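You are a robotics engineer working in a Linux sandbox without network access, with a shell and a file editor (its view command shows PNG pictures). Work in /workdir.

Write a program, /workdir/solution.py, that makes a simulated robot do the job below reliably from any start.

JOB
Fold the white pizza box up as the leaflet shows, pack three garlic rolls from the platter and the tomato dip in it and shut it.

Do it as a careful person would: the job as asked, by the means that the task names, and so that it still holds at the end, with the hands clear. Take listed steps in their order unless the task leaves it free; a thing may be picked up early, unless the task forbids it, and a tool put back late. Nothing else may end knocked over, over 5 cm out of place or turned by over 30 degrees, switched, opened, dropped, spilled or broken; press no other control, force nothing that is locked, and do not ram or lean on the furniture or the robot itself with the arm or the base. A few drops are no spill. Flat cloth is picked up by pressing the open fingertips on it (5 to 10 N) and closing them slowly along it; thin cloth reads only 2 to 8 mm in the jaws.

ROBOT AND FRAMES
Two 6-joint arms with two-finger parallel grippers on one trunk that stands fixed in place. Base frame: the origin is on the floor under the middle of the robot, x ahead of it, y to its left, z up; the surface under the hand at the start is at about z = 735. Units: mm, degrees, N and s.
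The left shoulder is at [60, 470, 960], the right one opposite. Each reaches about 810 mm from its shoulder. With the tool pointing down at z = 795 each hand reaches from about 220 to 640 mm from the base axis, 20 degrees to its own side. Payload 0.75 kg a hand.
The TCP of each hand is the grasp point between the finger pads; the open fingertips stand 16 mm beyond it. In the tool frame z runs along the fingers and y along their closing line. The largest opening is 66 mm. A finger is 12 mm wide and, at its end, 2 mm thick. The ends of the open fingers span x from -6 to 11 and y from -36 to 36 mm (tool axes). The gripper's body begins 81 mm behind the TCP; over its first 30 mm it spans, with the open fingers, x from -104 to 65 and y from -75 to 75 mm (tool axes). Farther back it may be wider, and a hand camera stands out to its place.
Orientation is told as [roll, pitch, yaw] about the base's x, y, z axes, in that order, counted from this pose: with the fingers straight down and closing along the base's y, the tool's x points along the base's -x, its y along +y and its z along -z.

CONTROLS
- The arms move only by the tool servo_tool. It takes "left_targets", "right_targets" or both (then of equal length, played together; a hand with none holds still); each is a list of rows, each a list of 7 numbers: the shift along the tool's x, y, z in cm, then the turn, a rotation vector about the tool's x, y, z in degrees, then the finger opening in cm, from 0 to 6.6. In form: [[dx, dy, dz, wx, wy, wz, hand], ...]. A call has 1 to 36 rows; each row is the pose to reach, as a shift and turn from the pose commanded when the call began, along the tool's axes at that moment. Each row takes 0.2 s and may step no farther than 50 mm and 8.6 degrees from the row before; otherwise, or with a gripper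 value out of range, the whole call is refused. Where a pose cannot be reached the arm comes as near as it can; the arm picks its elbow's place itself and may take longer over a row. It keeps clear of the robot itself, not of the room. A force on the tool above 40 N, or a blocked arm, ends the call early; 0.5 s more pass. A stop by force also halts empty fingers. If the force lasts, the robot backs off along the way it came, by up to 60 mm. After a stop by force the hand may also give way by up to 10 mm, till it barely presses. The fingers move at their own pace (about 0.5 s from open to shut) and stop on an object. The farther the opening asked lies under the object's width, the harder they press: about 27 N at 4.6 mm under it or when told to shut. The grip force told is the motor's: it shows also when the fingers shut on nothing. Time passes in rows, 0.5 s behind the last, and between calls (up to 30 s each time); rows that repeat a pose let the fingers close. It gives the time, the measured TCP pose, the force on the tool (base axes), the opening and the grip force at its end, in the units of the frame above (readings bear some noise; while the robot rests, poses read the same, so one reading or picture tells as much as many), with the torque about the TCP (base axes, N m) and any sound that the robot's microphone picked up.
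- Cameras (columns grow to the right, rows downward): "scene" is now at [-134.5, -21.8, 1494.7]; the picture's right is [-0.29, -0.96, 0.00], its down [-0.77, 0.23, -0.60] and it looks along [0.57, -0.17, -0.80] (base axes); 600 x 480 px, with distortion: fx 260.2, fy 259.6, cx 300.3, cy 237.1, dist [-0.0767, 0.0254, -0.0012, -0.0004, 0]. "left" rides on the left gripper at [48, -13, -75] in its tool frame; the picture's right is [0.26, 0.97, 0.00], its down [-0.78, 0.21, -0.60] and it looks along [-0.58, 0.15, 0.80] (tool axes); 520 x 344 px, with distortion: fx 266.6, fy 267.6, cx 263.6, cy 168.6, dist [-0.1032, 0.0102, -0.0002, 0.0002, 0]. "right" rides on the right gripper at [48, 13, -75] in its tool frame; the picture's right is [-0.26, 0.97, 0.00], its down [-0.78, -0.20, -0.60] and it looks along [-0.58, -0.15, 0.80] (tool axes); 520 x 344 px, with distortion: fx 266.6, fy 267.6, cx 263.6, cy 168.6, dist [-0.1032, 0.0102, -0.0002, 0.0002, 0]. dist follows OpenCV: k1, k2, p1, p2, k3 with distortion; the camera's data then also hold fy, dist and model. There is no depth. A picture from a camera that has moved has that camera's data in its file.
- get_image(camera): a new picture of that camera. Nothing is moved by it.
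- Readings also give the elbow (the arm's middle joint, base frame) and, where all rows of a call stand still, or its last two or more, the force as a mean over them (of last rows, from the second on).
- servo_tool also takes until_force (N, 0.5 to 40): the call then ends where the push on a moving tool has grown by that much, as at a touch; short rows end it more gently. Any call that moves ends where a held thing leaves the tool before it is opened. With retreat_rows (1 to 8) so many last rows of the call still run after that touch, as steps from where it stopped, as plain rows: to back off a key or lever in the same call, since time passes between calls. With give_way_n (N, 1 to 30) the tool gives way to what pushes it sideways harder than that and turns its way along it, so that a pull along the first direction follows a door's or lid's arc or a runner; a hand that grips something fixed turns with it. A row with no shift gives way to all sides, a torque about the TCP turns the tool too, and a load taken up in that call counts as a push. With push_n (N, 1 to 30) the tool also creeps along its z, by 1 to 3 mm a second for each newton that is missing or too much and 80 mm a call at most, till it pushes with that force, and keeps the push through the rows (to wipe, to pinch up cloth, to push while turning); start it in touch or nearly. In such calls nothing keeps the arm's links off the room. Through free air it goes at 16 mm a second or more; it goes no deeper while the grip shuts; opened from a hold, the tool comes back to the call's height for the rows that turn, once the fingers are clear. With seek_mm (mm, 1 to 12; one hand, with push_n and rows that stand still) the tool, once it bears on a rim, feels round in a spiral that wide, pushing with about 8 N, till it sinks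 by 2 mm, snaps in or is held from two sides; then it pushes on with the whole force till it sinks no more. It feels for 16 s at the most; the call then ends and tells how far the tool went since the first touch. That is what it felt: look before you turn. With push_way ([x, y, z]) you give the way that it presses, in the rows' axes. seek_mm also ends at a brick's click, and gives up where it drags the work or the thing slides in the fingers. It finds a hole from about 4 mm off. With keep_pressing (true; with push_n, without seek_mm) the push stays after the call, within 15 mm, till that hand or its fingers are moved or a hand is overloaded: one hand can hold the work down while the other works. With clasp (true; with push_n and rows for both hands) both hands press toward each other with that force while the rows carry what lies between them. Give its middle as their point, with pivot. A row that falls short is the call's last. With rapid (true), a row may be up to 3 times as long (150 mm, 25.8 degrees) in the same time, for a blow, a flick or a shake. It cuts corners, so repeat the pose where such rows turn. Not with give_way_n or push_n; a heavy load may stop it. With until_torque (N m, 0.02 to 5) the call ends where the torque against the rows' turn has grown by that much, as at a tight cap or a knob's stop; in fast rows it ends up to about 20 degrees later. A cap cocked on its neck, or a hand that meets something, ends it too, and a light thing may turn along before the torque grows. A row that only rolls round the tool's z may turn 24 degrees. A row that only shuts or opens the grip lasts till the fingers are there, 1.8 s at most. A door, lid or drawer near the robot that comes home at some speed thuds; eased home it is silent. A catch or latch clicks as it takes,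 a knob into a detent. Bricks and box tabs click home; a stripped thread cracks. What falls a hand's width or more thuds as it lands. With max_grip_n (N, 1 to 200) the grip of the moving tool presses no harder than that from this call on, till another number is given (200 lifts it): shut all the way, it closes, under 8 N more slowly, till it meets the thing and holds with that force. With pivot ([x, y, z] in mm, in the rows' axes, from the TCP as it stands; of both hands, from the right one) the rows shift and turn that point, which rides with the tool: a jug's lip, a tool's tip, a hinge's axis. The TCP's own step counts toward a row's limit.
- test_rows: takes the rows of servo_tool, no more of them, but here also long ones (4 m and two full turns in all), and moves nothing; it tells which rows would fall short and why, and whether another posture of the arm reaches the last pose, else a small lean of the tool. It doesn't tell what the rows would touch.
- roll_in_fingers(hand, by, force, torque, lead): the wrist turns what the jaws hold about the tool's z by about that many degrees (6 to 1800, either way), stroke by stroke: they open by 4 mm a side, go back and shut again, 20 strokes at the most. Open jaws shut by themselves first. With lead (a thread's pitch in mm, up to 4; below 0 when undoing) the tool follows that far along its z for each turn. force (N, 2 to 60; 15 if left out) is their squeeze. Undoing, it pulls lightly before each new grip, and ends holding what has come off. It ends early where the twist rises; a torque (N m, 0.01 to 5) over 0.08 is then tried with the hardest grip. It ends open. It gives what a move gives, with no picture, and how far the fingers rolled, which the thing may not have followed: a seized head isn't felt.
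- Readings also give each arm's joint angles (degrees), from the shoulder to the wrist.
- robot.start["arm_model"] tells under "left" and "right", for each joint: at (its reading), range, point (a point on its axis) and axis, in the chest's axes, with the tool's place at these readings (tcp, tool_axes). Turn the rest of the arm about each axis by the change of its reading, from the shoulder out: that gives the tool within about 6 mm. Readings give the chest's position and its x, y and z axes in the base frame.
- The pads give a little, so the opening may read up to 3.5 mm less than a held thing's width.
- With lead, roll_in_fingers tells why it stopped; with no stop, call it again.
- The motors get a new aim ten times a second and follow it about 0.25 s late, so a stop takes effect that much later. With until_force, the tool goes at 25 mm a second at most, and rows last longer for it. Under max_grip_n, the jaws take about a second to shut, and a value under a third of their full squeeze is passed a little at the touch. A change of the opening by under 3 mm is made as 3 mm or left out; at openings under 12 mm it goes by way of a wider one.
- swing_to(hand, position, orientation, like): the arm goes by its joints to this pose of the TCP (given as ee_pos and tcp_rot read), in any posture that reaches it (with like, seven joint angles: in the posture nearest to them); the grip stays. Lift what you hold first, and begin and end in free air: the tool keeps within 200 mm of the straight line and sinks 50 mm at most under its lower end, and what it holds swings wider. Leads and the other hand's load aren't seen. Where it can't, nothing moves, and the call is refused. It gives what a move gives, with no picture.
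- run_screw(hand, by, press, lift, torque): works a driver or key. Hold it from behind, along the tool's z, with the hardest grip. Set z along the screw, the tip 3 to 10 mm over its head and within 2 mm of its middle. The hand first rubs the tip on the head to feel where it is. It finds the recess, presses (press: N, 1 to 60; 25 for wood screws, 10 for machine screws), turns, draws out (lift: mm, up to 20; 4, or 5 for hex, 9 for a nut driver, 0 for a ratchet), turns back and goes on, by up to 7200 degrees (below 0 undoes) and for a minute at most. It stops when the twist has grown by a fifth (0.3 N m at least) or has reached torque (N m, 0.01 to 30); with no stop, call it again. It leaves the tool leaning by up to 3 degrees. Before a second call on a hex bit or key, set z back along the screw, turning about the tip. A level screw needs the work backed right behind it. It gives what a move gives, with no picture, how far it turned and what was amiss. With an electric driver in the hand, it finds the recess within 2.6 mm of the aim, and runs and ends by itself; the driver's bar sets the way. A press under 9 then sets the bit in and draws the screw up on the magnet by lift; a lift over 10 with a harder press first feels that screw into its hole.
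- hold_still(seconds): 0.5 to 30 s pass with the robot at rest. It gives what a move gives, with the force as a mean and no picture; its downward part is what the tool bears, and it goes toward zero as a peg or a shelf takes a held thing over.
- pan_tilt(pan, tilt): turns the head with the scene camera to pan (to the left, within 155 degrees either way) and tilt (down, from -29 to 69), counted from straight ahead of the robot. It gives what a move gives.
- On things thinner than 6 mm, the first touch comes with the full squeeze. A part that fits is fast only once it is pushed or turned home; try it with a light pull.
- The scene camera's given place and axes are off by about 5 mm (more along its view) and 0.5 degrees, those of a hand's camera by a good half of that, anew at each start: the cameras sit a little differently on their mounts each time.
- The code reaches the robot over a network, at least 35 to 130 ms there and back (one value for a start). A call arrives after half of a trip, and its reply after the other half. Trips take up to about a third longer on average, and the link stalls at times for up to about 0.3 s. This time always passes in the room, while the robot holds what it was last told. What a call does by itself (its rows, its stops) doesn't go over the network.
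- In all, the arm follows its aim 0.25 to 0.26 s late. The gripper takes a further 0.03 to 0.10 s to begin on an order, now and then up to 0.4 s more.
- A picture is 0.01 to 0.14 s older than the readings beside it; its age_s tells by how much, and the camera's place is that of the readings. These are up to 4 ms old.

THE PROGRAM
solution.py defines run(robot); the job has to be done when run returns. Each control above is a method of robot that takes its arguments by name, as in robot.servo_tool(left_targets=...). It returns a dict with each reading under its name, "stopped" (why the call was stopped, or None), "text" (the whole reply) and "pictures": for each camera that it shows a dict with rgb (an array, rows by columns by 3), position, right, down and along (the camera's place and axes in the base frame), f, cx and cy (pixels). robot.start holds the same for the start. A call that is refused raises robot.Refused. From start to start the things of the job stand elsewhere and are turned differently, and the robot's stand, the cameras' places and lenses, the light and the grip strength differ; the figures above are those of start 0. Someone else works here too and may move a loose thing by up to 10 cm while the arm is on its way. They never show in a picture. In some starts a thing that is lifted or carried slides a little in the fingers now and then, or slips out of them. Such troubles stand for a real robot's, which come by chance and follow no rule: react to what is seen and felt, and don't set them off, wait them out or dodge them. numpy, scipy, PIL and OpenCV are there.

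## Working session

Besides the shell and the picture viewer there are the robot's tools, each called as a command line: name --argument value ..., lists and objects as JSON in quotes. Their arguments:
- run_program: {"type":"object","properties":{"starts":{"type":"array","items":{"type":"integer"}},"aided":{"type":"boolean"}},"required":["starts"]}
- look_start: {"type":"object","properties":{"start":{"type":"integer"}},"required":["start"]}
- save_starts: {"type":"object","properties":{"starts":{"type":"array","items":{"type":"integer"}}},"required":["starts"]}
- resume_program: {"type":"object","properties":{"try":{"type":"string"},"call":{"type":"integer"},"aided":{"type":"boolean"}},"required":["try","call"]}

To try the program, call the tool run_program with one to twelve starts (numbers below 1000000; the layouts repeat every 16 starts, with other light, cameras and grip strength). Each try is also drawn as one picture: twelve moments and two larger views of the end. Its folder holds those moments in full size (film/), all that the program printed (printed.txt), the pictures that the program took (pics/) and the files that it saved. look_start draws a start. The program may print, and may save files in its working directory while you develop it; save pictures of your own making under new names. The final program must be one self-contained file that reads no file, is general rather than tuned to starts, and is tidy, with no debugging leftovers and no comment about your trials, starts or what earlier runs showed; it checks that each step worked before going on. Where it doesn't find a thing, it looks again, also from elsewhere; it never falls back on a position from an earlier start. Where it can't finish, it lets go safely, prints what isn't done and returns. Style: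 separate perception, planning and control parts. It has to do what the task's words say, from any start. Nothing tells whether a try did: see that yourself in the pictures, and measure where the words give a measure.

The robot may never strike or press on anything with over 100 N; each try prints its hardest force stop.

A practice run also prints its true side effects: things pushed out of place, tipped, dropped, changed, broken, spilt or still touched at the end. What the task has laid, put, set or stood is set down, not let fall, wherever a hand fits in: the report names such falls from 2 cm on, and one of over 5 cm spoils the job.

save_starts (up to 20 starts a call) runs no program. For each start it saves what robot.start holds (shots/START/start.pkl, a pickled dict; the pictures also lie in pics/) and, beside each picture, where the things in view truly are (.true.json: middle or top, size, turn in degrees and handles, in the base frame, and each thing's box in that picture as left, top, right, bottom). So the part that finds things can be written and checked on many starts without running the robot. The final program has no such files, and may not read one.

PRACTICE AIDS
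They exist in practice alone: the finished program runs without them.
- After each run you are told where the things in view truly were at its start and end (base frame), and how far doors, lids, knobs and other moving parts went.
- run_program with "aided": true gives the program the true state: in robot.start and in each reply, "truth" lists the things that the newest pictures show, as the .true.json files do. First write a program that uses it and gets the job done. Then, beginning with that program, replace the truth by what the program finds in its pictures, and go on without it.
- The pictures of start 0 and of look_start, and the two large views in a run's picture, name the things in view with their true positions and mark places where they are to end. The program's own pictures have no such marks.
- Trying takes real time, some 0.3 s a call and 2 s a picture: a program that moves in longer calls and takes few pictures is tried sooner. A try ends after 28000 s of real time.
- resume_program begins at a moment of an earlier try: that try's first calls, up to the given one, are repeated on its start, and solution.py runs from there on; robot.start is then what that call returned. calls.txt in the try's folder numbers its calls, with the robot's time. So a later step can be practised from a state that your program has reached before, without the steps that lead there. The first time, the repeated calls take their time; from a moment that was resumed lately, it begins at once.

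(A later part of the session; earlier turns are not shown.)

```bash
cd /workdir; sed -n 286,325p src/h_job.py; cat src/g_arm.py
```

```text
    def turn_ear(self, name):
        """Take an ear between the fingers, turn it well past square, and on the way back set its side wall upright."""
        arm, box = self.left, self.box
        side, start = PANELS[name].parent, box.angles[name]
        stand = box.angles[side] - 4

        def at(*values, **more):
            return astride_ear(box, name, *values, **more)

        self.move(arm, [at(start, 46, 90, stand), at(start, 46, 45, stand)], swing=8)
        self.settle(arm, at(start, 46, 38, stand), 2.0, 1)
        self.move(arm, [at(start, 46, 0, stand), at(start, 25), at(start, 4)], step=12, hold=2, max_grip_n=200)
        self.note("fork")
        self.move(arm, [at(angle, 4, lead=angle / 20) for angle in np.linspace(start, 166, 29)[1:]], swing=8.2, hold=6)
        self.note("ear")
        self.move(arm, [at(angle, 4, lead=(angle - 90) / 9) for angle in np.linspace(159, 90, 11)]
                  + [at(90, 0)] * 3 + [at(90, 0, stand=angle) for angle in (89, 93, 96, 96)], swing=8.2)
        self.note("square")
        self.insist(arm, [at(90, 26, stand=94)] * 2 + [at(88, 26, 50, 90), at(88, WIDE, 70)], swing=8.2)
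        self.tracker.expect(box.but({name: 86, side: 89}), 4, 2)

    def fold_ears(self):
        """The inner wall is eased first: once the ears are in, the hand has no room to start it."""
        self.ease_up("inner", 7)
        self.press_down(self.right, on_lid(self.box, y=-270), 24)
        self.locate(pitch=-25)
        for name in ("far back ear", "near back ear", "near front ear", "far front ear"):
            for _ in range(3):
                self.turn_ear(name)
                self.locate(PANELS[name].hinge[1] / 2, {name: 45, PANELS[name].parent: 4}, pitch=-25)
                if self.box.angles[name] > 77:
                    break
            if self.box.angles[name] < 70:
                raise Failed(f"the {name} would not stay in")
        self.rise(self.right, 90)

    def scoop_front(self):
        arm = self.left
        entry, over, back = scoop_path(self.box)


# ----------------------------------------------------------------------------------------------
# Control: the soft arms
# ----------------------------------------------------------------------------------------------

JOINTS = [0, 1, 3, 4, 5, 6]
COMPLIANCE = vec(0.5, 0.2, 0.35, 0.8, 0.7, 3.0)      # degrees that each joint gives to a newton metre
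SAG = vec(0.0, 1.85, 1.8, 3.5, 3.5, 0.0)             # degrees that it sinks for a metre of lever
LAG = vec(0.27, 0.68, 0.5, 0.22, 0.26, 0.3)          # degrees that friction keeps it behind its aim


class Chain:
    """The kinematics of one arm."""

    def __init__(self, model, chest):
        self.zero, self.range = np.array(model["at"])[JOINTS], np.array(model["range"])[JOINTS]
        self.points = np.array(model["point"])[JOINTS] + chest
        self.axes = np.array([unit(axis) for axis in np.array(model["axis"])[JOINTS]])
        self.tcp = np.array(model["tcp"]) + chest
        self.tool = Rotation.from_matrix(np.array(model["tool_axes"]).T).as_matrix()
        self.shoulder = self.points[1]

    def forward(self, joints):
        """The tool's place and axes, and a point on each joint's axis with that axis."""
        rotation, shift, points, axes = np.eye(3), np.zeros(3), [], []
        for point, axis, angle in zip(self.points, self.axes, joints - self.zero):
            points.append(rotation @ point + shift)
            axes.append(rotation @ axis)
            step = turn(axis * angle)
            shift, rotation = shift + rotation @ (point - step @ point), rotation @ step
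        return rotation @ self.tcp + shift, rotation @ self.tool, np.array(points), np.array(axes)

    def jacobian(self, joints):
        place, axes, points, directions = self.forward(joints)
        return place, axes, np.r_[np.cross(directions, place - points).T, directions.T]

    def inverse(self, place, axes, joints, margin=0.0):
        """The joint angles near `joints` for a pose, and by how much they miss it. Out of reach, the tool leans."""
        weights = vec(1, 1, 1, 40, 40, 40)
        low, high = self.range[:, 0] + margin * vec(1, 1, 4, 1, 1, 1), self.range[:, 1] - margin
        for _ in range(50):
            now, now_axes, jacobian = self.jacobian(joints)
            miss = np.r_[place - now, np.radians(turn_of(axes @ now_axes.T))] * weights
            jacobian = jacobian * weights[:, None]
            for _ in range(2):
                change = np.linalg.solve(jacobian.T @ jacobian + 20 * np.eye(6), jacobian.T @ miss)
                jacobian = jacobian * ~((joints <= low) & (change < 0) | (joints >= high) & (change > 0))
            change *= min(1.0, 0.25 / max(np.abs(change).max(), 1e-9))
            before, joints = joints, np.clip(joints + np.degrees(change), low, high)
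            if np.abs(joints - before).max() < 0.003:
                break
        return joints, np.linalg.norm(miss)

    def give(self, joints, force, torque=(0, 0, 0)):
        """How far the joints stand from their aim under their own weight and a load on the tool."""
        _, _, jacobian = self.jacobian(joints)
        return SAG * (jacobian[:3].T @ -UP) / 1000 + COMPLIANCE * (jacobian.T @ np.r_[np.asarray(force) / 1000, torque])


class Arm:
    """One arm: its readings, how far its hand truly lies from them, and the aim that it was last given."""

    def __init__(self, name, start):
        self.name = name
        self.chain = Chain(start["arm_model"][name], np.array(start["chest position"]))
        self.offsets, self.shift = np.zeros(6), np.zeros(3)
        self.lag = np.zeros(6)
        self.read(start)
        self.recover_aim(self.reading.opening, False)

    def read(self, reply):
        self.reading = Pose(reply[self.name + "_ee_pos"], tool_axes(reply[self.name + "_tcp_rot"]), reply[self.name + "_gripper_width"])
        self.joints = self.chain.inverse(self.reading.place, self.reading.axes, np.array(reply[self.name + "_joint angles"])[JOINTS])[0]
        self.force, self.torque = np.array(reply[self.name + "_force"]), np.array(reply[self.name + "_wrist_torque"])
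        self.grip = reply[self.name + "_grip_force"]

    @property
    def pose(self):
        """Where the hand truly is."""
        return self.pose_at(self.joints, self.reading.opening)

    def pose_at(self, joints, opening, force=(0, 0, 0)):
        place, axes, _, _ = self.chain.forward(joints + self.offsets)
        return Pose(place + self.shift, axes, opening, force)

    def joints_for(self, pose, near=None):
        joints, miss = self.chain.inverse(pose.place - self.shift, pose.axes, (self.joints if near is None else near) + self.offsets, 3.0)
        return joints - self.offsets, miss

    def calibrate(self, offsets, shift):
        joints = self.joints_for(self.goal)[0]
        self.offsets, self.shift = offsets.copy(), shift.copy()
        self.goal = self.pose_at(joints, self.goal.opening, self.goal.force)

    def aims(self, path):
        """The poses to command so that the soft arm passes through `path`."""
        joints, aims = self.joints_for(self.goal)[0], []
        for pose in path:
            before, joints = joints, self.joints_for(pose, joints)[0]
            if pose.force[2] > -8:
                self.lag = np.clip(self.lag + 5 * (joints - before), -LAG, LAG)
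            place, axes, _, _ = self.chain.forward(joints - self.chain.give(joints, -pose.force) + self.lag + self.trim)
            aims.append(Pose(place, axes, pose.opening))
        return aims

    def rows(self, aims):
        start = self.aim
        return [[*map(float, start.axes.T @ (aim.place - start.place) / 10), *map(float, turn_of(start.axes.T @ aim.axes)),
                 float(np.clip(aim.opening, 0, WIDE)) / 10] for aim in aims]

    def recover_aim(self, opening, let_go):
        """After a call that ended off its last row: reckon the aim from the readings."""
        joints = self.joints if let_go else self.joints - self.chain.give(self.joints, self.force, self.torque) + self.lag
        self.trim = np.zeros(6)
        self.aim = Pose(*self.chain.forward(joints)[:2], opening)
        self.goal = self.pose.but(opening=opening)

    def miss(self):
        """How far the fingertips stand from their goal."""
        return self.goal.tip() - self.pose.tip()

    def anchor(self):
        """In free air: go on from where the hand has got to, and take what it has missed into the coming aims."""
        aimed = self.chain.inverse(self.aim.place, self.aim.axes, self.joints)[0]
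        self.trim = np.clip(aimed - self.joints + self.chain.give(self.joints, np.zeros(3)) - self.lag, -2.5, 2.5)
        self.goal = self.pose.but(opening=self.goal.opening)


class Motion:
    """Plays paths of true poses on the robot."""

    def __init__(self, robot, start):
        self.robot = robot
        self.arms = {name: Arm(name, start) for name in HANDS}
        self.stopped, self.clicks = None, 0

    def take(self, reply):
        for arm in self.arms.values():
            arm.read(reply)
        self.stopped = reply["stopped"]
        self.clicks += "".join(re.findall("heard: (.*)", reply["text"])).count("click")

    def play(self, step=30.0, swing=6.5, hold=0, left=None, right=None, carrying=False, **options):
        """Move one hand or both through their poses. Gives whether they got through."""
        paths = {}
        for name, poses in (("left", left), ("right", right)):
            if poses:
                paths[name] = []
                for a, b in zip([self.arms[name].goal, *poses], poses):
                    count = a.steps_to(b, step, swing)
                    paths[name] += [a.towards(b, (i + 1) / count) for i in range(count)]
                paths[name] += [poses[-1]] * hold
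        while paths:
            plans = {name: self.eased(self.arms[name], path) for name, path in paths.items()}
            length = min(max(map(len, plans.values())), 36)
            parts = {name: (plan + plan[-1:] * length)[:length] for name, plan in plans.items()}
            reply = self.robot.servo_tool(**{name + "_targets": self.arms[name].rows([aim for _, aim in part])
                                             for name, part in parts.items()}, **options)
            self.take(reply)
            stop = self.stopped or ""
            for name, part in parts.items():
                self.arms[name].goal, self.arms[name].aim = part[-1]
            if stop or "out of reach" in reply["text"]:
                self.recover(parts, "measured one" in stop)
                if carrying or "left the tool" not in stop:
                    self.stopped = stop or "out of reach"
                    return False
                length = min(int(re.search(r"row (\d+)", stop + " row 36").group(1)), length)
                plans = {name: plan + plan[-1:] * (length + 1 - len(plan)) for name, plan in plans.items()}
            paths = {name: [pose for pose, _ in plan[length:]] for name, plan in plans.items() if plan[length:]}
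        return True

    def recover(self, moved, let_go):
        """After a stop. If the robot has dropped its aims, a hand that was at rest gets its own again."""
        for name, arm in self.arms.items():
            goal = arm.goal
            if name in moved or let_go:
                arm.recover_aim(arm.aim.opening, let_go)
            if name not in moved and let_go:
                plan = self.eased(arm, [goal])
                self.take(self.robot.servo_tool(**{name + "_targets": arm.rows([aim for _, aim in plan])}))
                arm.goal, arm.aim = plan[-1]

    @staticmethod
    def eased(arm, path):
        """Pairs of pose and aim, with further rows wherever the aims lie too far apart."""
        plan, last = [], arm.aim
        for pose, aim in zip(path, arm.aims(path)):
            count = last.steps_to(aim, 48, 8.3)
            plan += [(pose, last.towards(aim, (i + 1) / count)) for i in range(count)]
            last = aim
        return plan

    def move(self, arm, poses, **options):
        return self.play(**{arm.name: poses}, **options)

    def insist(self, arm, poses, **options):
        """As `move`, for a way out of touch: after a stop, go on to the last pose."""
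        return any(self.move(arm, part, **options) for part in (poses, poses[-1:], poses[-1:]))

    def settle(self, arm, pose, within=1.5, tries=3):
        """Go to a pose in free air, and correct till the fingertips stand there."""
        for _ in range(tries):
            arm.anchor()
            if np.linalg.norm(pose.tip() - arm.pose.tip()) < within:
                break
            if not self.move(arm, [pose], step=15):
                return False
        return True
```

```bash
cd /workdir; cat src/f_plan.py src/b_model.py
```

```text
# ----------------------------------------------------------------------------------------------
# Planning: where the box is worked on, and the hands' poses about it
# ----------------------------------------------------------------------------------------------

SHOULDER = {"left": vec(60, 470, 960), "right": vec(60, -470, 960)}
PARKED = {"left": Pose.at_tip(vec(320, 380, TABLE + 200), tool(-25), WIDE),
          "right": Pose.at_tip(vec(320, -300, TABLE + 220), tool(30), WIDE)}

# For each stage, the place and yaw of the box at which the arms reach all that they must.
TRAY_BENCH = (405.0, 185.0, 6.0)
LID_BENCH = (393.0, 315.0, 0.0)
SHUT_BENCH = (385.0, 200.0, 0.0)
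PACK_BENCH = (420.0, -20.0, -90.0)

# Places for the food on the floor of the box, with the heading at which the fingers fit in beside it.
SLOTS = ((31, -28, 165), (-31, 28, 152), (-31, -28, 225), (31, 28, 225))
GRASP_HEIGHT = 6.0


def set_after(angle):
    """The angle that a crease keeps after it has been bent this far."""
    return max(0.0, 0.63 * (angle - 18))


def is_at(box, bench, within=12.0):
    return np.hypot(box.x - bench[0], box.y - bench[1]) < within and abs(box.yaw - bench[2]) < within / 3


def between(start, goal, count):
    """Places of the box on its way to `goal`."""
    return [Box(*(vec(start.x, start.y, start.yaw) * (1 - t) + vec(goal.x, goal.y, goal.yaw) * t), start.angles)
            for t in np.linspace(0, 1, count + 1)[1:]]


def box_under(spots, tips):
    """The place of the flat blank, two spots of which lie under these fingertips."""
    def bearing(pair):
        return np.degrees(np.arctan2(*(pair[0] - pair[1])[1::-1]))
    yaw = bearing(tips) - bearing(spots)
    return Box(*(tips[0] - turn(UP * yaw) @ spots[0])[:2], yaw)


def watching(point, heading, height=150.0, pitch=-15.0):
    """A pose from which the hand camera has `point` in the middle of its picture."""
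    axes = tool(heading, pitch)
    along = axes @ vec(-0.62, 0, 0.79)
    camera = point + along * (height + 90) / along[2]
    return Pose(camera - axes @ vec(48, 0, -75), axes, WIDE)


def leaning(box, angle):
    """Tool axes that close along the box's Y, with the hand's top leaning toward its front by `angle`."""
    return turn(-box.axes[:, 0] * angle) @ tool(box.yaw)


def panel_point(box, name, x, y, face=0.0):
    """Where a point of the flat blank has got to; `face` is +1 on the inner side of the card, -1 on the outer."""
    rotation, shift = box.frames()[name]
    return rotation @ vec(x, y, CARD / 2 * (1 + face)) + shift


def inward(box, name):
    """The direction in which a panel folds."""
    return box.frames()[name][0][:, 2]


def spanning(box, rear, front, force=(0, 0, 0)):
    """The left hand with one fingertip at each of two points that lie one behind the other."""
    across = box.local(front) - box.local(rear)
    lean = np.degrees(np.arctan2(-across[2], across[1]))
    return Pose.at_tip(rear, leaning(box, lean), min(np.linalg.norm(across), WIDE), -1, force)


def on_floor(box, height=0.0):
    """The left hand with its fingertips on the floor of the flat blank."""
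    return Pose.at_tip(box.world((0, 30, CARD + height)), tool(box.yaw / 2 - 40, 8), 40)


def on_lid(box, height=0.0, y=-215.0):
    """The right hand with its fingertips on the flat lid."""
    return Pose.at_tip(box.world((0, y, CARD + 3 + height)), tool(62 + box.yaw / 3, 36), 40)


def from_behind(box, y):
    """The shut right hand on the middle line of the blank, leaning back out of the left hand's way."""
    return Pose.at_tip(box.world((0, y, CARD + 1)), turn(-box.axes[:, 1] * 5) @ leaning(box, -36), 0)


def on_front_wall(box):
    """The shut left hand on top of the front wall, leaning out of the lid's way."""
    return Pose.at_tip(box.world((0, 68, 56.5)), leaning(box, 62), 0)


def astride_side(box, opening, height=0.0):
    """The left hand with the near side wall between its fingers."""
    return Pose.at_tip(box.world((-81.5, 10, 24 + height)), tool(box.yaw + 90), opening)


class Crease:
    """A crease whose parent lies flat on the table, and the poses of the left hand as it works on it. The inner
    fingertip stands on the parent, `inset` short of the crease; the hand leans inward about it."""

    def __init__(self, box, name):
        panel = PANELS[name]
        self.length = 52.0 if name == "inner" else panel.length
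        self.out, self.axis = box.axes @ panel.out, box.axes @ panel.axis
        self.point = box.world(panel.hinge + UP * CARD / 2 - EY * (7 if "wing" in name else 0))
        self.upright = tool(box.yaw - (90 if panel.out[0] else 0))
        self.inner = -int(np.sign(self.upright[:, 1] @ self.out))

    def pose(self, inset, lean, opening, height=0.0, force=(0, 0, 0)):
        return Pose.at_tip(self.point - self.out * inset + UP * height, turn(self.axis * lean) @ self.upright, opening, self.inner, force)

    def stand_at(self, tip, inset):
        """Go on from where the inner fingertip has come down."""
        self.point = tip + self.out * inset


def outside_of(box, name, angle, force=0.0, gap=0.0):
    """The left hand with its outer finger against the outside of a side wall or a wing."""
    panel = PANELS[name]
    side, y = np.sign(panel.hinge[0]), 30.0 if "side" in name else -205.0
    lean = turn(box.axes[:, 1] * side * np.interp(angle, (40, 75, 115), (21, 15, 0)))
    out, bent, edge = box.axes[:, 0] * side, box.but({name: angle}), panel.hinge[0] + side * panel.length
    if angle < 75:
        tip, way = panel_point(bent, name, edge, y, -1) - 9 * lean @ UP, unit(inward(bent, name) - out)
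    else:
        tip, way = panel_point(bent, name, edge - side * 9, y, -1), inward(bent, name)
    return Pose.at_tip(tip + out * gap, lean @ tool(box.yaw - 90, 15), np.interp(angle, (100, 140), (WIDE, 30)), side, way * force)


def astride_ear(box, name, angle, opening, height=0.0, stand=85.0, lead=0.0):
    """The left hand with an ear between its fingers. It holds the side at the angle `stand`, and leans within
    the ear's plane as far as its reach asks for."""
    panel = PANELS[name]
    side, end = np.sign(panel.hinge[:2])
    point = panel_point(box.but({name: angle, panel.parent: stand}), name, side * 113, end * 125)
    homeward = (SHOULDER["left"] - point) * (1, 1, 0)
    up = UP + unit(homeward) * np.clip((np.linalg.norm(homeward) - 500) / 216, 0, 0.45)
    y = inward(box.but({name: angle + lead, panel.parent: 85.0}), name) * -end
    z = -unit(up - y * (up @ y))
    return Pose.at_tip(point - z * height, np.c_[np.cross(y, z), y, z], opening)


def scoop_path(box):
    """One finger of the open left hand slides under the inner wall, raises the front wall with it, and breaks
    the crease along its top. Gives the poses in, up and over, and back."""
    def under(front, top, bend, along, lean, push):
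        bent = box.but({"front": front, "top": top, "inner": box.angles["inner"] + bend})
        return Pose.at_tip(panel_point(bent, "inner", 0, 141 + along, -1), leaning(box, lean), WIDE, 1, inward(bent, "inner") * push)

    entry = [Pose.at_tip(box.world((0, y, 4.5)), leaning(box, 52), WIDE, 1) for y in (206, 184)]
    up = [under(*row, 3) for row in ((3, 4, 8, 38, 52), (14, 8, 12, 34, 52), (28, 8, 12, 28, 52), (44, 8, 10, 24, 52),
                                     (60, 7, 9, 23, 48), (76, 7, 9, 23, 44), (90, 7, 9, 23, 40))]
    over = [under(90, *row, 6) for row in ((22, 18, 23, 38), (42, 18, 24, 36), (62, 16, 26, 34), (82, 16, 28, 32), (88, 22, 30, 30))]
    back = [over[2], over[0], up[-2], up[-3].but(box.axes[:, 1] * 25 + UP * 25)]
    return entry, up + over, [pose.but(force=(0, 0, 0)) for pose in back]


def roll_path(box):
    """The rear finger of the left hand carries the inner wall over and down into the tray; from where the front
    wall stands, the other finger backs it."""
    def bent(front, hem):
        top = min(hem - box.angles["inner"] - 6, 94)
        return box.but({"front": front, "top": top, "inner": hem - top})

    def carrying(state, along, gap=0.0):
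        way = inward(state, "inner")
        return Pose.at_tip(panel_point(state, "inner", 0, 141 + along, -1) - way * gap, leaning(box, 38), 58, -1, way * (0 if gap else 3))

    hem = box.angles["top"] + box.angles["inner"]
    path = [carrying(box, 38, gap) for gap in (18, 3)]
    path += [carrying(bent(front, max(least, hem + 10)), 39) for front, least in ((58, 76), (68, 84)) if front > box.angles["front"]]
    for front, least, backing, along in ((80, 92, 40, 40), (87, 100, 38, 41), (90, 110, 34, 42), (90, 120, 28, 43),
                                         (90, 131, 21, 44), (90, 142, 15, 45), (90, 150, 10, 47), (90, 156, 7, 49)):
        if least > hem + 15 or least > 150:
            state = bent(front, least)
            path.append(spanning(box, panel_point(state, "inner", 0, 141 + along, -1),
                                 panel_point(state, "front", 0, 81.3 + backing, -1), -UP * 2))
    return path


def astride_front(box, thickness, opening, height=0.0):
    """The left hand with the foot of the double front wall between its fingers."""
    return Pose.at_tip(box.world((0, 82.8 - thickness / 2, 9 + height)), leaning(box, 0), opening)


def astride_flap(box, raised, opening, height=0.0):
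    """The right hand with the flap between its fingers, as it lifts the lid by that angle."""
    axes = leaning(box, raised / 2.6 - min(90 - box.angles["flap"], 32))
    crease = panel_point(box.but({"back": raised * 0.82, "lid": raised * 0.2}), "flap", 0, -287.8)
    return Pose.at_tip(crease - axes[:, 2] * (15 + height), axes, opening)


def behind_lid(box, back, lid, along, lean, gap=0.0, force=0.0, opening=0.0):
    """The right hand with its lower fingertip on the outside of the lid, `along` from the lid's crease."""
    bent = box.but({"back": back, "lid": lid})
    way = inward(bent, "lid")
    return Pose.at_tip(panel_point(bent, "lid", 0, -134.5 - along, -1) - way * gap, leaning(box, -lean), opening, -1, way * force)


def lowering_path(box):
    """The right hand pushes the lid from where it stands up and over, till the wings have entered the tray."""
    start = box.angles["back"] + box.angles["lid"]

    def pushing(raised, gap, force):
        lid = max(np.interp(raised, (37, 98, 114, 144), (0, 12, 24, 54)), box.angles["lid"] if start > 60 else 0, raised - 90)
        along = np.interp(raised, (37, 98, 144, 152), (128, 100, 74, 58))
        return behind_lid(box, raised - lid, lid, along, np.interp(raised, (47, 98, 152), (55, 58, 55)), gap, force)

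    first = pushing(min(start, 144), 22, 0)
    stages = np.arange(144, start + 4, -12)[::-1]
    return ([first.but(UP * 40 - box.axes[:, 1] * 60), first],
            [pushing(raised, max(0, 16 - 0.8 * (raised - start)), 2) for raised in stages] + [pushing(144, 0, 2)], pushing(152, 0, 3))


def behind_back_wall(box):
    """The shut right hand as a stop behind the back wall."""
    return Pose.at_tip(box.world((0, -83.5, 42)), leaning(box, -55), 0)


def astride_flap_crease(box, ajar, flap, gap=0.0, push=0.0):
    """The left hand with one fingertip on the lid, which stands `ajar`, and the other on the flap."""
    bent = box.but({"back": 89, "lid": 91 - ajar, "flap": flap})
    way = inward(bent, "flap")
    return spanning(box, panel_point(bent, "lid", 0, -250, -1), panel_point(bent, "flap", 0, -319.8, -1) - way * gap, way * push - UP * 1.5)


def on_shut_lid(box, height=0.0, force=0.0):
    """The left hand with one fingertip on the lid and one over the front wall, which stops it where the lid lies flush."""
    return Pose.at_tip(box.world((0, 54, 56 + height)), leaning(box, 0), 51, 0, -UP * force)


def pitch_for(place):
    """How far the right hand must be pitched to reach a place on the table."""
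    distance = np.linalg.norm((place - SHOULDER["right"])[:2])
    return float(np.interp(distance, (250, 330, 600, 690, 740), (-4, 10, 12, 34, 48)))


def over_food(place, height, opening):
    """The right hand over a piece of food that stands at `place`."""
    way = place - SHOULDER["right"]
    heading = np.degrees(np.arctan2(way[1], way[0]))
    return Pose.at_tip(place + UP * (GRASP_HEIGHT + height), tool(heading, pitch_for(place)), opening)


def over_slot(box, slot, pitch, height, opening):
    """The right hand with a piece of food over its place in the box."""
    x, y, heading = slot
    return Pose.at_tip(box.world((x, y, CARD + GRASP_HEIGHT + height)), tool(box.yaw + heading, pitch), opening)


def free_slot(packed):
    """The first slot that is clear of the food in the box, or else the one with most room."""
    def room(slot):
        return min([42.0] + [np.hypot(slot[0] - place[0], slot[1] - place[1]) for place in packed])
    return max(SLOTS, key=room)


# ----------------------------------------------------------------------------------------------
# The box. Its frame lies on the table under the middle of the floor panel, with Y toward the
# front wall and the lid at -Y. Outlines are those of the flat blank.
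# ----------------------------------------------------------------------------------------------

CARD = 3.0


class Panel:
    """A panel of the blank: it hangs on `parent` at the crease through `hinge` and runs along `out`."""

    def __init__(self, parent, hinge, out, outline):
        self.parent = parent
        self.hinge = vec(*hinge, CARD / 2)
        self.out = vec(*out, 0)
        self.axis = np.cross(self.out, UP)
        self.outline = np.array(outline, float)
        if cv2.contourArea(self.outline.astype(np.float32), oriented=True) < 0:
            self.outline = self.outline[::-1]
        self.length = ((self.outline - self.hinge[:2]) @ self.out[:2]).max()


def mirrored(half):
    return list(half) + [(-x, y) for x, y in reversed(half)]


def make_panels():
    panels = {
        "floor": Panel(None, (0, 0), (1, 0), mirrored([(81.5, -81.5), (81.5, 81.3)])),
        "front": Panel("floor", (0, 81.3), (0, 1), mirrored([(82.6, 81.3), (82.6, 134.1)])),
        "top": Panel("front", (0, 134.1), (0, 1), mirrored([(78.5, 134.1), (78.5, 141)])),
        "inner": Panel("top", (0, 141), (0, 1), mirrored([(78.5, 141), (77, 193), (62, 193), (60, 196), (29, 196), (27, 193)])),
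        "back": Panel("floor", (0, -81.5), (0, -1), mirrored([(81.3, -81.5), (81.3, -134.5)])),
        "lid": Panel("back", (0, -134.5), (0, -1), mirrored([(77, -134.5), (77, -287.8)])),
        "flap": Panel("lid", (0, -287.8), (0, -1), mirrored([(72.5, -287.8), (60.5, -331.5)])),
    }
    for s, side in ((1, "far"), (-1, "near")):
        panels[side + " side"] = Panel("floor", (s * 81.5, 0), (s, 0),
                                       [(s * 81.5, -78.3), (s * 135, -78.3), (s * 135, 78.3), (s * 81.5, 78.3)])
        for e, end in ((1, "front"), (-1, "back")):
            ear = [(84.3, 78.3), (132.7, 78.3), (132.7, 120.5), (123, 137.2), (84.3, 137.2)]
            panels[f"{side} {end} ear"] = Panel(side + " side", (s * 108, e * 78.3), (0, e), [(s * x, e * y) for x, y in ear])
        wing = [(77, -138), (94.5, -148), (110, -166.5), (121.5, -188.5), (121.5, -262.5), (77, -281)]
        panels[side + " wing"] = Panel("lid", (s * 77, -210), (s, 0), [(s * x, y) for x, y in wing])
    return panels


PANELS = make_panels()


class Box:
    """Where the box lies and how far each crease is folded."""

    def __init__(self, x, y, yaw, angles=None):
        self.x, self.y, self.yaw = float(x), float(y), float(yaw)
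        self.angles = {name: 0.0 for name in PANELS} if angles is None else dict(angles)

    def copy(self):
        return Box(self.x, self.y, self.yaw, self.angles)

    def but(self, angles):
        return Box(self.x, self.y, self.yaw, {**self.angles, **angles})

    @property
    def axes(self):
        return turn(UP * self.yaw)

    def world(self, point):
        return np.asarray(point, float) @ self.axes.T + vec(self.x, self.y, TABLE)

    def local(self, point):
        return (np.asarray(point, float) - vec(self.x, self.y, TABLE)) @ self.axes

    def frames(self):
        """For each panel the rotation and shift that take its flat points to the base frame."""
        frames = {}
        for name, panel in PANELS.items():
            if panel.parent is None:
                frames[name] = self.axes, vec(self.x, self.y, TABLE)
            else:
                rotation, shift = frames[panel.parent]
                fold = turn(panel.axis * self.angles[name])
                frames[name] = rotation @ fold, rotation @ (panel.hinge - fold @ panel.hinge) + shift
        return frames


def slack_creases(box):
    """The creases that stand bent and free, and so may have crept a little, with that spread."""
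    locked = box.angles["front"] > 80
    free = [name for name, angle in box.angles.items() if abs(angle) > 6 and not
            (locked and ("side" in name or "front" in name or name in ("top", "inner")))]
    return {name: 1.5 for name in free + ["lid"] * ("back" in free)}


def resting_range(name):
    """The angles between which a crease can come to rest."""
    return -60 if name.endswith(" ear") else -2, 97 if "side" in name or "ear" in name.split() else 106
```

```bash
cd /workdir; cat src/a_geom.py src/e_track.py; cat dev/harness.py; cat dev/lg.sh
```

```text
import re

import cv2
import numpy as np
from scipy.linalg import block_diag
from scipy.spatial.transform import Rotation

# ----------------------------------------------------------------------------------------------
# Geometry (mm and degrees throughout)
# ----------------------------------------------------------------------------------------------

TABLE = 735.0
EX, EY, UP = np.eye(3)
HANDS = ("left", "right")
TOOL_DOWN = np.diag([-1.0, 1.0, -1.0])
WIDE = 66.0
TIP = np.array([3.5, 0, 15.7])


def vec(*values):
    return np.array(values, float)


def unit(v):
    return np.asarray(v, float) / np.linalg.norm(v)


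def cos_sin(angle):
    return np.cos(np.radians(angle)), np.sin(np.radians(angle))


def cross_matrix(v):
    return np.cross(np.eye(3), v)


def turn(rotation_vector):
    """Rotation matrix of a rotation vector."""
    return cv2.Rodrigues(np.radians(np.asarray(rotation_vector, float)))[0]


def turn_of(matrix):
    """Rotation vector of a rotation matrix."""
    return np.degrees(Rotation.from_matrix(matrix).as_rotvec())


def tool_axes(roll_pitch_yaw):
    return Rotation.from_euler("xyz", roll_pitch_yaw, degrees=True).as_matrix() @ TOOL_DOWN


def tool(heading, pitch=0.0):
    """Tool axes with the hand camera looking toward `heading` and the fingers pitched that way."""
    return turn(UP * heading) @ turn(-EY * pitch) @ TOOL_DOWN


def wrap(angle):
    return (angle + 180.0) % 360.0 - 180.0


class Pose:
    """A pose of the tool, with the finger opening and the force that it is to exert there."""

    def __init__(self, place, axes, opening, force=(0, 0, 0)):
        self.place, self.axes = np.array(place, float), np.array(axes, float)
        self.opening, self.force = float(opening), np.array(force, float)

    @staticmethod
    def at_tip(tip, axes, opening, finger=0, force=(0, 0, 0)):
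        """The pose that has a fingertip (-1 or +1 along the tool's y; 0 for their middle) at `tip`."""
        return Pose(tip - axes @ (TIP + EY * finger * opening / 2), axes, opening, force)

    def tip(self, finger=0):
        return self.place + self.axes @ (TIP + EY * finger * self.opening / 2)

    def but(self, shift=(0, 0, 0), opening=None, force=None):
        return Pose(self.place + shift, self.axes, self.opening if opening is None else opening,
                    self.force if force is None else force)

    def towards(self, other, share):
        return Pose(self.place + share * (other.place - self.place),
                    self.axes @ turn(share * turn_of(self.axes.T @ other.axes)),
                    self.opening + share * (other.opening - self.opening), self.force + share * (other.force - self.force))

    def steps_to(self, other, step, swing):
        distance, angle = np.linalg.norm(other.place - self.place), np.linalg.norm(turn_of(self.axes.T @ other.axes))
        return max(1, int(np.ceil(max(distance / step, angle / swing) - 1e-6)))


# ----------------------------------------------------------------------------------------------
# Perception: one running estimate of the box, of the cameras' mounts and of the arms' errors
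# ----------------------------------------------------------------------------------------------

class Tracker:
    """A Kalman filter over the box's place, the scene camera's mount, and for each arm its joint
    offsets, the shift of its base and its camera's mount."""
    PART = {"scene": slice(3, 9), "left": slice(9, 24), "right": slice(24, 39)}
    HAND_SPREAD = vec(0.8, 0.8, 0.8, 2.5, 2, 2.5, 4, 4, 3, 3, 2, 3.3, 0.3, 0.3, 0.3)
    SCENE_SPREAD = vec(4, 4, 7, 0.5, 0.5, 0.5)
    NOISE = np.diag(vec(0.01, 0.01, 0.01, 0.8, 0.8, 0.8, 0.2, 0.2, 0.2) ** 2)

    def __init__(self, robot, arms):
        self.robot, self.arms = robot, arms
        self.state = np.zeros(39)
        self.doubt = np.diag(np.r_[300, 300, 90, self.SCENE_SPREAD, self.HAND_SPREAD, self.HAND_SPREAD] ** 2)
        self.angles = {name: 0.0 for name in PANELS}

    @property
    def box(self):
        return Box(*self.state[:3], self.angles)

    def expect(self, box=None, shift=0.0, yaw=0.0):
        """The box has been handled: it should now be as given, give or take."""
        if box is not None:
            self.state[:3], self.angles = (box.x, box.y, box.yaw), dict(box.angles)
        self.doubt[:3, :3] += np.diag(vec(shift, shift, yaw) ** 2)

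    def update(self, slopes, noise, change, remaining=None):
        """Take in a measurement of `slopes @ state`, or, with `remaining`, a finished fit of it."""
        expected = slopes @ self.doubt @ slopes.T + noise
        gain = self.doubt @ slopes.T @ np.linalg.inv(expected)
        self.state = self.state + gain @ change
        self.doubt = self.doubt - gain @ (expected if remaining is None else expected - remaining) @ gain.T
        for name, arm in self.arms.items():
            part = self.state[self.PART[name]]
            arm.calibrate(part[:6], part[6:9])

    def see_fingers(self, name, picture):
        """Find a hand camera's mount from a picture of its open fingers."""
        hand = self.arms[name].reading
        view = View(picture)
        shift, contrast = camera_shift(view, hand)
        if contrast > 0.4:
            lever = TIP - hand.axes.T @ (view.place - hand.place)
            slopes = np.zeros((3, 39))
            slopes[:, self.PART[name]][:, 9:] = np.c_[np.eye(3), -np.radians(cross_matrix(lever))]
            self.update(slopes, np.diag(vec(0.5, 0.4, 0.8) ** 2), shift - slopes @ self.state)
        return contrast > 0.4

    def view(self, camera, picture=None):
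        """A picture with its camera where it truly is; `slopes` tells how that depends on the state."""
        picture = picture or self.robot.get_image(camera=camera)["pictures"][camera]
        view, part = View(picture), self.state[self.PART[camera]]
        if camera == "scene":
            slopes = block_diag(view.axes, view.axes)
            view.error = slopes @ part
        else:
            arm = self.arms[camera]
            read, true = arm.reading, arm.pose
            rotation = true.axes @ turn(part[12:]) @ read.axes.T
            lever = view.place - read.place
            place = true.place + true.axes @ (read.axes.T @ lever + part[9:12])
            view.pivot = read.place
            view.error = np.r_[place - read.place - rotation @ lever, turn_of(rotation)]
            jacobian = arm.chain.jacobian(arm.joints + arm.offsets)[2]
            slopes = np.block([[np.radians(jacobian[:3]), np.eye(3), true.axes, np.radians(cross_matrix(lever)) @ true.axes],
                               [jacobian[3:], np.zeros((3, 6)), true.axes]])
        view.slopes = np.zeros((9, 39))
        view.slopes[:3, :3], view.slopes[3:, self.PART[camera]] = np.eye(3), slopes
        return view

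    def classified(self, camera, samples=None, picture=None):
        """A view with card, table and robot told apart. `samples` are points about the box."""
        view, fingers, arms = self.view(camera, picture), [], []
        for name, arm in self.arms.items():
            if name == camera:
                fingers = finger_lumps(arm.pose, arm.reading.opening > arm.goal.opening + 20)
            else:
                arms += arm_lumps(arm.pose, arm.chain.forward(arm.joints)[2][1:5])
        view.classify(Sight(self.box, view).points if samples is None else samples, fingers, arms)
        return view

    def fit(self, view, box, creases, start):
        """Fit the box as expected to a view: first roughly, then with the doubtful creases searched one by one."""
        expected = view.error.copy()
        known = box, expected, view.slopes @ self.doubt @ view.slopes.T + self.NOISE, {**slack_creases(box), **creases}
        start = Fit(view, *known, start, (12, 8, 5)).box
        for name, spread in creases.items():
            if spread > 4:
                start = search_angle(start.but({name: box.angles[name]}), view, name, spread)
        fit = Fit(view, *known, start, (8, 5, 3, 3))
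        view.error = expected
        return fit

    def take(self, view, fit):
        """Take a fit in if it is good."""
        if not fit.good:
            return False
        self.update(view.slopes, self.NOISE, fit.change, fit.covariance[:9, :9])
        self.angles = dict(fit.box.angles)
        return True

    def look(self, camera, creases=None, reach=0, otherwise=None):
        """Bring the estimate up to date with a picture. `creases` names the angles in doubt, with their spread;
        `otherwise` gives the angles of another way that things may have gone."""
        view, fits = self.classified(camera), []
        for box in (self.box, self.box.but(otherwise)) if otherwise else (self.box,):
            fits.append(self.fit(view, box, creases or {}, box))
            if reach and fits[-1].share < 0.8:
                start = search_pose(box, view, reach, max(reach / 8, 4), np.arange(-(reach // 9), reach // 9 + 1) * 3)
                fits.append(self.fit(view, box, creases or {}, start))
        return self.take(view, max(fits, key=lambda fit: fit.count * fit.share ** 2))

    def find(self, reach=112, picture=None):
        """Search the table for the box with the scene camera, about where it was last known."""
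        box = self.box
        view = self.classified("scene", table_grid((box.x, box.y), reach + 60), picture)
        coarse = search_pose(box, view, reach, 14, range(-48, 49, 6))
        start = search_pose(coarse, view, 16, 4, range(-6, 7, 2))
        known = self.state.copy(), self.doubt.copy()
        self.expect(start, 60, 20)
        if self.take(view, self.fit(view, self.box, {}, start)):
            return True
        self.state, self.doubt = known
        return False


# ---------------- development harness (not part of the final program) ----------------
import pickle, sys, time
LOG=[]
def say(*a): LOG.append(' '.join(map(str,a)))
np.set_printoptions(precision=1, suppress=True, linewidth=220)
TRUE={'right side':'near side','left side':'far side','right front ear':'near front ear','left front ear':'far front ear','right back ear':'near back ear','left back ear':'far back ear','front wall':'front','wall top':'top','inner wall':'inner','back wall':'back','lid':'lid','right lid wing':'near wing','left lid wing':'far wing','lid flap':'flap'}
ABBR={'near side':'Sn','far side':'Sf','near front ear':'Efn','far front ear':'Eff','near back ear':'Ebn','far back ear':'Ebf','front':'F','top':'T','inner':'I','back':'B','lid':'L','near wing':'Wn','far wing':'Wf','flap':'P','floor':'_'}
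def true_box(things,old=None):
    b=old.copy() if old else Box(0,0,0); b.z=getattr(old,'z',0); b.tilt=getattr(old,'tilt',0); b.fresh=set()
    for t in things or []:
        if t['name']=='white pizza box': b.x,b.y,b.yaw=*t['centre'][:2],wrap(t['yaw']+180); b.z=t['centre'][2]-736; b.tilt=t['tilt']
        elif t['name'][16:] in TRUE: b.angles[TRUE[t['name'][16:]]]=t['now']; b.fresh.add(TRUE[t['name'][16:]])
    return b
def fmt(b,only=None):
    return '(%.0f,%.0f,%.0f%s) '%(b.x,b.y,b.yaw,' z%d t%d'%(b.z,b.tilt) if getattr(b,'z',0)>1 or getattr(b,'tilt',0)>1 else '')+' '.join('%s%s%.0f'%(ABBR[k],'=' if k in getattr(b,'fresh',[k]) else '~',v) for k,v in b.angles.items() if abs(v)>1.5 and (only is None or k in only))
class Logged:
    def __init__(s,robot):
        s._r=robot; s.start=robot.start; s.Refused=robot.Refused; s.log=[]; s.snap=None; s.snaps={}; s.n=RESUME['n'] if 'RESUME' in globals() else 0; s.truth=true_box(robot.start.get('truth')); s.time=robot.start.get('time',0)
        s.log.append(('start',{},robot.start,None))
    def __getattr__(s,name):
        f=getattr(s._r,name)
        def call(**k):
            if s.snap: s.snaps[s.n]=s.snap()
            r=f(**k); s.n+=name!='test_rows'; s.truth=true_box(r.get('truth'),s.truth); s.time=r.get('time',s.time)
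            fr=sys._getframe(1); st=[]
            while fr and len(st)<7:
                st.append('%s:%d'%(fr.f_code.co_name,fr.f_lineno)); fr=fr.f_back
            st=[x for x in st if x.split(':')[0] not in('play','move','<lambda>')][:4]
            s.log.append((name,k,r,st))
            if r.get('stopped') and 'as was asked' not in r['stopped']: say('   STOP',s.n,st[:2],r['stopped'][11:80])
            for l in r.get('text','').split('\n'):
                if 'out of reach' in l: say('   SHORT',s.n,st[:3],l[:5],l[55:140])
                if 'heard' in l: say('   SOUND',s.n,l[:80])
            return r
        return call
    def save(s): pickle.dump(s.log,open('out.pkl','wb'))
class Dev(Packer):
    """prints estimate against truth; with aid=True wrong angles are put right from the truth"""
    aid=False; only=None
    def __init__(s,robot):
        s.R=Logged(robot); st=dict(robot.start); s.dry=st.get('dry'); s.fits=[]
        if 'RESUME' in globals(): st['arm_model']=RESUME['model']
        Packer.__init__(s,s.R,st); s.start=st; take=s.tracker.take; T=s.tracker
        s.R.snap=lambda: dict(state=T.state.tolist(),doubt=T.doubt.tolist(),angles={k:float(v) for k,v in T.angles.items()},
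            arms={h:[[x.tolist() for x in (q.place,q.axes,np.array(q.opening),q.force)] for q in (a.aim,a.goal)]+[a.lag.tolist(),a.trim.tolist()] for h,a in s.motion.arms.items()})
        if 'RESUME' in globals():
            T.state,T.doubt,T.angles=np.array(RESUME['state']),np.array(RESUME['doubt']),dict(RESUME['angles'])
            for h,a in s.motion.arms.items():
                q=T.state[T.PART[h]]; a.calibrate(q[:6],q[6:9])
                if 'arms' in RESUME: q=RESUME['arms'][h]; a.aim,a.goal,a.lag,a.trim=Pose(*q[0]),Pose(*q[1]),np.array(q[2]),np.array(q[3])
        def logged_take(view,fit):
            before=s.tracker.box; e0=view.error.copy(); ok=take(view,fit) if not s.dry else True
            s.fits.append((s.R.n,view.place,view.axes,view.pivot,e0,fit.error,(before.x,before.y,before.yaw,before.angles),(fit.box.x,fit.box.y,fit.box.yaw,fit.box.angles),fit.count,fit.share,ok)); s.new=True
            return ok
        s.tracker.take=logged_take; s.new=False; s.events=[]; s.inner=False
        def watch(name):
            f=getattr(T,name)
            def call(*a,**k):
                if s.inner: return f(*a,**k)
                s.inner=True; b=T.box; i=len(s.R.log)
                try: out=f(*a,**k)
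                finally: s.inner=False
                if name=='expect':
                    q=a[0] if a else None
                    a=(None if q is None or (q.x,q.y,q.yaw)==(b.x,b.y,b.yaw) else (q.x,q.y,q.yaw), {} if q is None else {n:v for n,v in q.angles.items() if v!=b.angles[n]},*a[1:])
                s.events.append((name,[None if isinstance(x,dict) and 'rgb' in x else x for x in a],k,i,len(s.R.log),s.R.n))
                return out
            setattr(T,name,call)
        for name in ('expect','look','find','see_fingers'): watch(name)
        if s.dry: s.tracker.look=lambda *a,**k: True; s.tracker.find=lambda *a,**k: True
    def note(s,tag,crease=None,inset=0,arm=None):
        arm=arm or s.left; t=s.R.truth; b=s.box; line='%3d %3.0fs %s'%(s.R.n,s.R.time,tag)
        if s.new:
            s.new=False; f=s.fits[-1]; line+=' fit %d %.2f%s d(%.0f,%.0f,%.0f)'%(f[8],f[9],'' if f[10] else ' REJECTED',b.x-t.x,b.y-t.y,b.yaw-t.yaw)
            for k,v in t.angles.items():
                if k in t.fresh and abs(v-b.angles[k])>6: line+=' !%s=%.0f'%(ABBR[k],b.angles[k])
        else:
            A=t.axes.T; p=t.local(arm.pose.tip(crease.inner if crease else 0))
            line+=' tip %s F %s T %s g %.0f/%.0f'%(p.round().astype(int),(A@arm.force).round().astype(int),(A@arm.torque).round(1),arm.reading.opening,arm.grip)
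        say(line,'|',fmt(t,s.only))
    def save(s):
        open('log.txt','w').write('\n'.join(LOG)+'\n'); print(LOG[-1] if LOG else '')
        s.R.snaps[s.R.n]=s.R.snap(); s.R.save(); pickle.dump(dict(events=s.events,snaps=s.R.snaps,first=RESUME['n'] if 'RESUME' in globals() else 0,fits=s.fits,state=s.tracker.state,doubt=s.tracker.doubt),open('fits.pkl','wb'))
def guarded(f):
    def run(robot):
        D=Dev(robot)
        try: f(D)
        except Exception:
            import traceback; traceback.print_exc(file=sys.stdout if not D.dry else sys.stderr)
        finally: D.save()
    return run
ONLY=[[],[],['far side','near side','far front ear'],[k for k in PANELS if 'side' in k or k.endswith(' ear') or k=='inner'],['front','top','inner','far side','near side','far front ear','near front ear'],['flap','far wing','near wing'],['back','lid','flap'],['back'],['back','lid','flap','far wing','near wing']]
def do_steps(D,first=0,last=9):
    for i,(name,step) in list(enumerate(steps_of(D,D.start)))[first:last]:
        D.only=ONLY[i]; say('## %d %s n=%d t=%.0f'%(i,name,D.R.n,D.R.time))
        try: step()
        except (Failed,D.R.Refused) as e:
            D.only=None; D.let_go(); D.note('FAILED %s: %s'%(name,e)); return
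    D.only=None; D.R.get_image(camera='scene'); D.note('DONE')
# sh dev/lg.sh RUN[.START] [sed-range] [width] : compact log
f=runs/$(echo $1 | sed 's/\./_start/')/log.txt; [ -f $f ] || f=$(ls runs/$1*/log.txt | head -1)
grep -v "held thing" $f | sed -e 's/ T \[[^]]*\]//' -e 's/  */ /g' -e 's/\[ /[/g' | sed -n "${2:-1,\$}p" | cut -c1-${3:-170}
```

```bash
cd /workdir; sh dev/lg.sh 043.8 | sed -n '/^## 5/,$p'
```

```text
## 5 crease the wings and the flap n=248 t=483
250 485s inspect fit 143 0.75 d(1,-1,0) !T=91 !I=89 | (397,185,5) 
253 492s pinch tip [-79 9 23] F [0 0 4] g 2/30 | (396,185,5) 
254 495s carried tip [-79 9 23] F [0 1 13] g 2/30 | (394,312,0) 
257 501s inspect fit 139 0.76 d(1,-2,-0) !T=91 !I=89 | (394,312,0) 
259 505s hover near wing fit 59 0.98 d(1,-2,-0) | (394,312,0) 
262 510s down tip [-66 -217 2] F [1 -3 26] g 65/0 | (394,312,0) 
263 511s squeeze tip [-65 -217 2] F [-1 -1 27] g 65/8 | (393,312,0) 
265 516s lean 12 p27 tip [-66 -218 2] F [-2 1 26] g 53/12 | (392,313,0) Wn=16
266 517s lean 20 p30 tip [-67 -218 3] F [3 -2 22] g 38/0 | (391,313,0) Wn=2
269 522s set fit 66 1.00 d(2,-4,-1) | (391,313,0) Wn=2
272 527s down tip [-64 -219 2] F [1 -1 24] g 66/0 | (391,313,0) Wn=2
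273 529s squeeze tip [-62 -220 2] F [-1 0 20] g 58/4 | (391,313,-1) Wn=2
275 533s lean 12 p28 tip [-62 -220 2] F [-5 3 27] g 55/14 | (391,313,-1) Wn=20
276 535s lean 20 p27 tip [-62 -220 3] F [-5 4 28] g 54/14 | (391,313,-1) Wn=30
277 537s lean 28 p25 tip [-65 -220 3] F [-7 4 29] g 50/13 | (391,313,-1) Wn=39
280 542s set fit 65 0.98 d(0,-3,0) | (393,313,-1) Wn=16
283 547s down tip [-64 -219 2] F [-1 -1 28] g 66/0 | (393,313,-1) Wn=16
284 549s squeeze tip [-64 -218 2] F [3 -1 24] g 52/12 | (392,313,-1) Wn=16
285 551s lean 18 p26 tip [-64 -219 3] F [0 0 25] g 50/12 | (392,313,-1) Wn=38
286 553s lean 36 p25 tip [-68 -219 3] F [-4 4 28] g 44/9 | (392,313,-1) Wn=57
287 555s lean 54 p21 tip [-73 -219 4] F [-7 9 31] g 40/11 | (392,313,-1) Wn=71
290 560s set fit 59 0.94 d(-1,-4,0) | (397,312,-1) Wn=34
293 565s hover far wing fit 37 0.79 d(0,-4,0) | (397,312,-1) Wn=34
296 570s down tip [68 -221 2] F [7 -6 16] g 66/0 | (397,312,-1) Wn=34
297 572s squeeze tip [68 -220 2] F [6 -5 18] g 59/6 | (398,312,-1) Wn=34
299 576s lean 12 p27 tip [69 -220 3] F [7 -6 25] g 55/13 | (398,312,-1) Wf=16 Wn=34
300 578s lean 20 p26 tip [69 -220 3] F [0 -3 28] g 40/0 | (398,312,-1) Wn=34
303 582s set fit 43 0.91 d(2,-5,0) | (396,313,-1) Wn=34
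306 587s down tip [69 -221 2] F [-3 3 22] g 65/0 | (396,313,-1) Wn=34
307 589s squeeze tip [70 -221 2] F [4 -2 26] g 55/8 | (398,313,-1) Wn=34
308 591s lean 18 p25 tip [70 -220 3] F [4 -4 24] g 53/12 | (398,313,-1) Wf=27 Wn=34
309 593s lean 36 p30 tip [76 -220 3] F [7 -2 19] g 45/8 | (396,314,-1) Wf=44 Wn=34
310 595s lean 54 p31 tip [81 -220 4] F [7 -4 24] g 41/12 | (393,315,-1) Wf=58 Wn=34
313 601s set fit 43 0.98 d(4,-4,-1) | (389,316,-1) Wf=25 Wn=34
316 607s down tip [67 -219 3] F [3 -1 23] g 62/0 | (389,316,-1) Wf=25 Wn=34
317 608s squeeze tip [67 -219 2] F [6 -4 24] g 52/12 | (389,316,-1) Wf=25 Wn=34
318 610s lean 18 p24 tip [67 -219 2] F [3 -3 27] g 49/12 | (389,316,-1) Wf=49 Wn=34
319 612s lean 36 p27 tip [69 -220 4] F [5 -5 21] g 41/7 | (389,317,-1) Wf=70 Wn=34
320 614s lean 54 p30 tip [77 -219 4] F [7 -3 22] g 35/10 | (386,319,-2) Wf=83 Wn=34
323 620s set fit 39 0.89 d(4,-5,-1) | (383,321,-2) Wf=40 Wn=34
326 626s inspect fit 108 0.80 d(3,-5,-1) !T=91 !I=89 | (383,321,-2) Wf~40 Wn~34
329 632s hold tip [1 -290 3] F [1 2 22] g 0/23 | (383,321,-2) Wf=40 Wn=34
333 641s push fit 102 0.75 d(4,-6,-1) !I=89 !Wf=40 | (382,321,-2) Wf=143 Wn=34
334 643s press tip [33 -209 15] F [4 -1 3] g 30/1 | (382,321,-2) Wf=161 Wn=34
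335 644s press tip [29 -207 9] F [4 -1 7] g 30/1 | (382,321,-2) Wf=172 Wn=34
336 645s press tip [29 -207 9] F [1 2 15] g 29/0 | (382,321,-2) Wf=172 Wn=34
337 648s dwell tip [29 -207 9] F [0 2 13] g 30/0 | (382,321,-2) P=2 Wf=172 Wn=34
341 658s push tip [-30 -210 26] F [-4 2 3] g 38/1 | (382,321,-2) P=2 Wf=100 Wn=141
342 660s press tip [-26 -210 19] F [-3 0 3] g 31/1 | (382,321,-2) P=2 Wf=100 Wn=156
343 661s press tip [-24 -210 13] F [-2 0 4] g 30/0 | (382,321,-2) P=2 Wf=100 Wn=166
344 662s press tip [-23 -209 9] F [-3 2 7] g 31/1 | (382,321,-2) P=2 Wf=100 Wn=172
345 663s press tip [-23 -209 9] F [-3 1 10] g 31/1 | (382,321,-2) P=2 Wf=100 Wn=172
346 664s press tip [-22 -209 9] F [-3 3 16] g 31/2 | (382,321,-2) P=2 Wf=100 Wn=172
347 667s dwell tip [-22 -209 9] F [-3 3 17] g 31/2 | (382,321,-2) P=2 Wf=100 Wn=172
352 678s inspect fit 1 0.01 REJECTED d(116,409,-8) !T=91 !I=89 | (270,-94,5 z62 t34) Wf=100 Wn=101
354 686s inspect fit 7 0.04 REJECTED d(109,414,-14) !T=91 | (277,-99,11 z8 t5) Wf=100 Wn=101
356 694s find fit 14 0.04 REJECTED d(109,414,-14) !T=91 | (277,-99,11 z8 t5) Wf=100 Wn=101
358 697s inspect fit 13 0.17 REJECTED d(109,414,-14) !T=91 !I=89 | (277,-99,11 z8 t5) Wf=100 Wn=101
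360 705s inspect fit 8 0.05 REJECTED d(109,414,-14) !T=91 | (277,-99,11 z8 t5) Wf=100 Wn=101
364 715s FAILED crease the wings and the flap: the box is not seen where and as it should be tip [139 243 206] F [1 -2 -2] g 66/0 | (277,-99,11 z8 t5) F=90 T=80 I~99 B=3 
```

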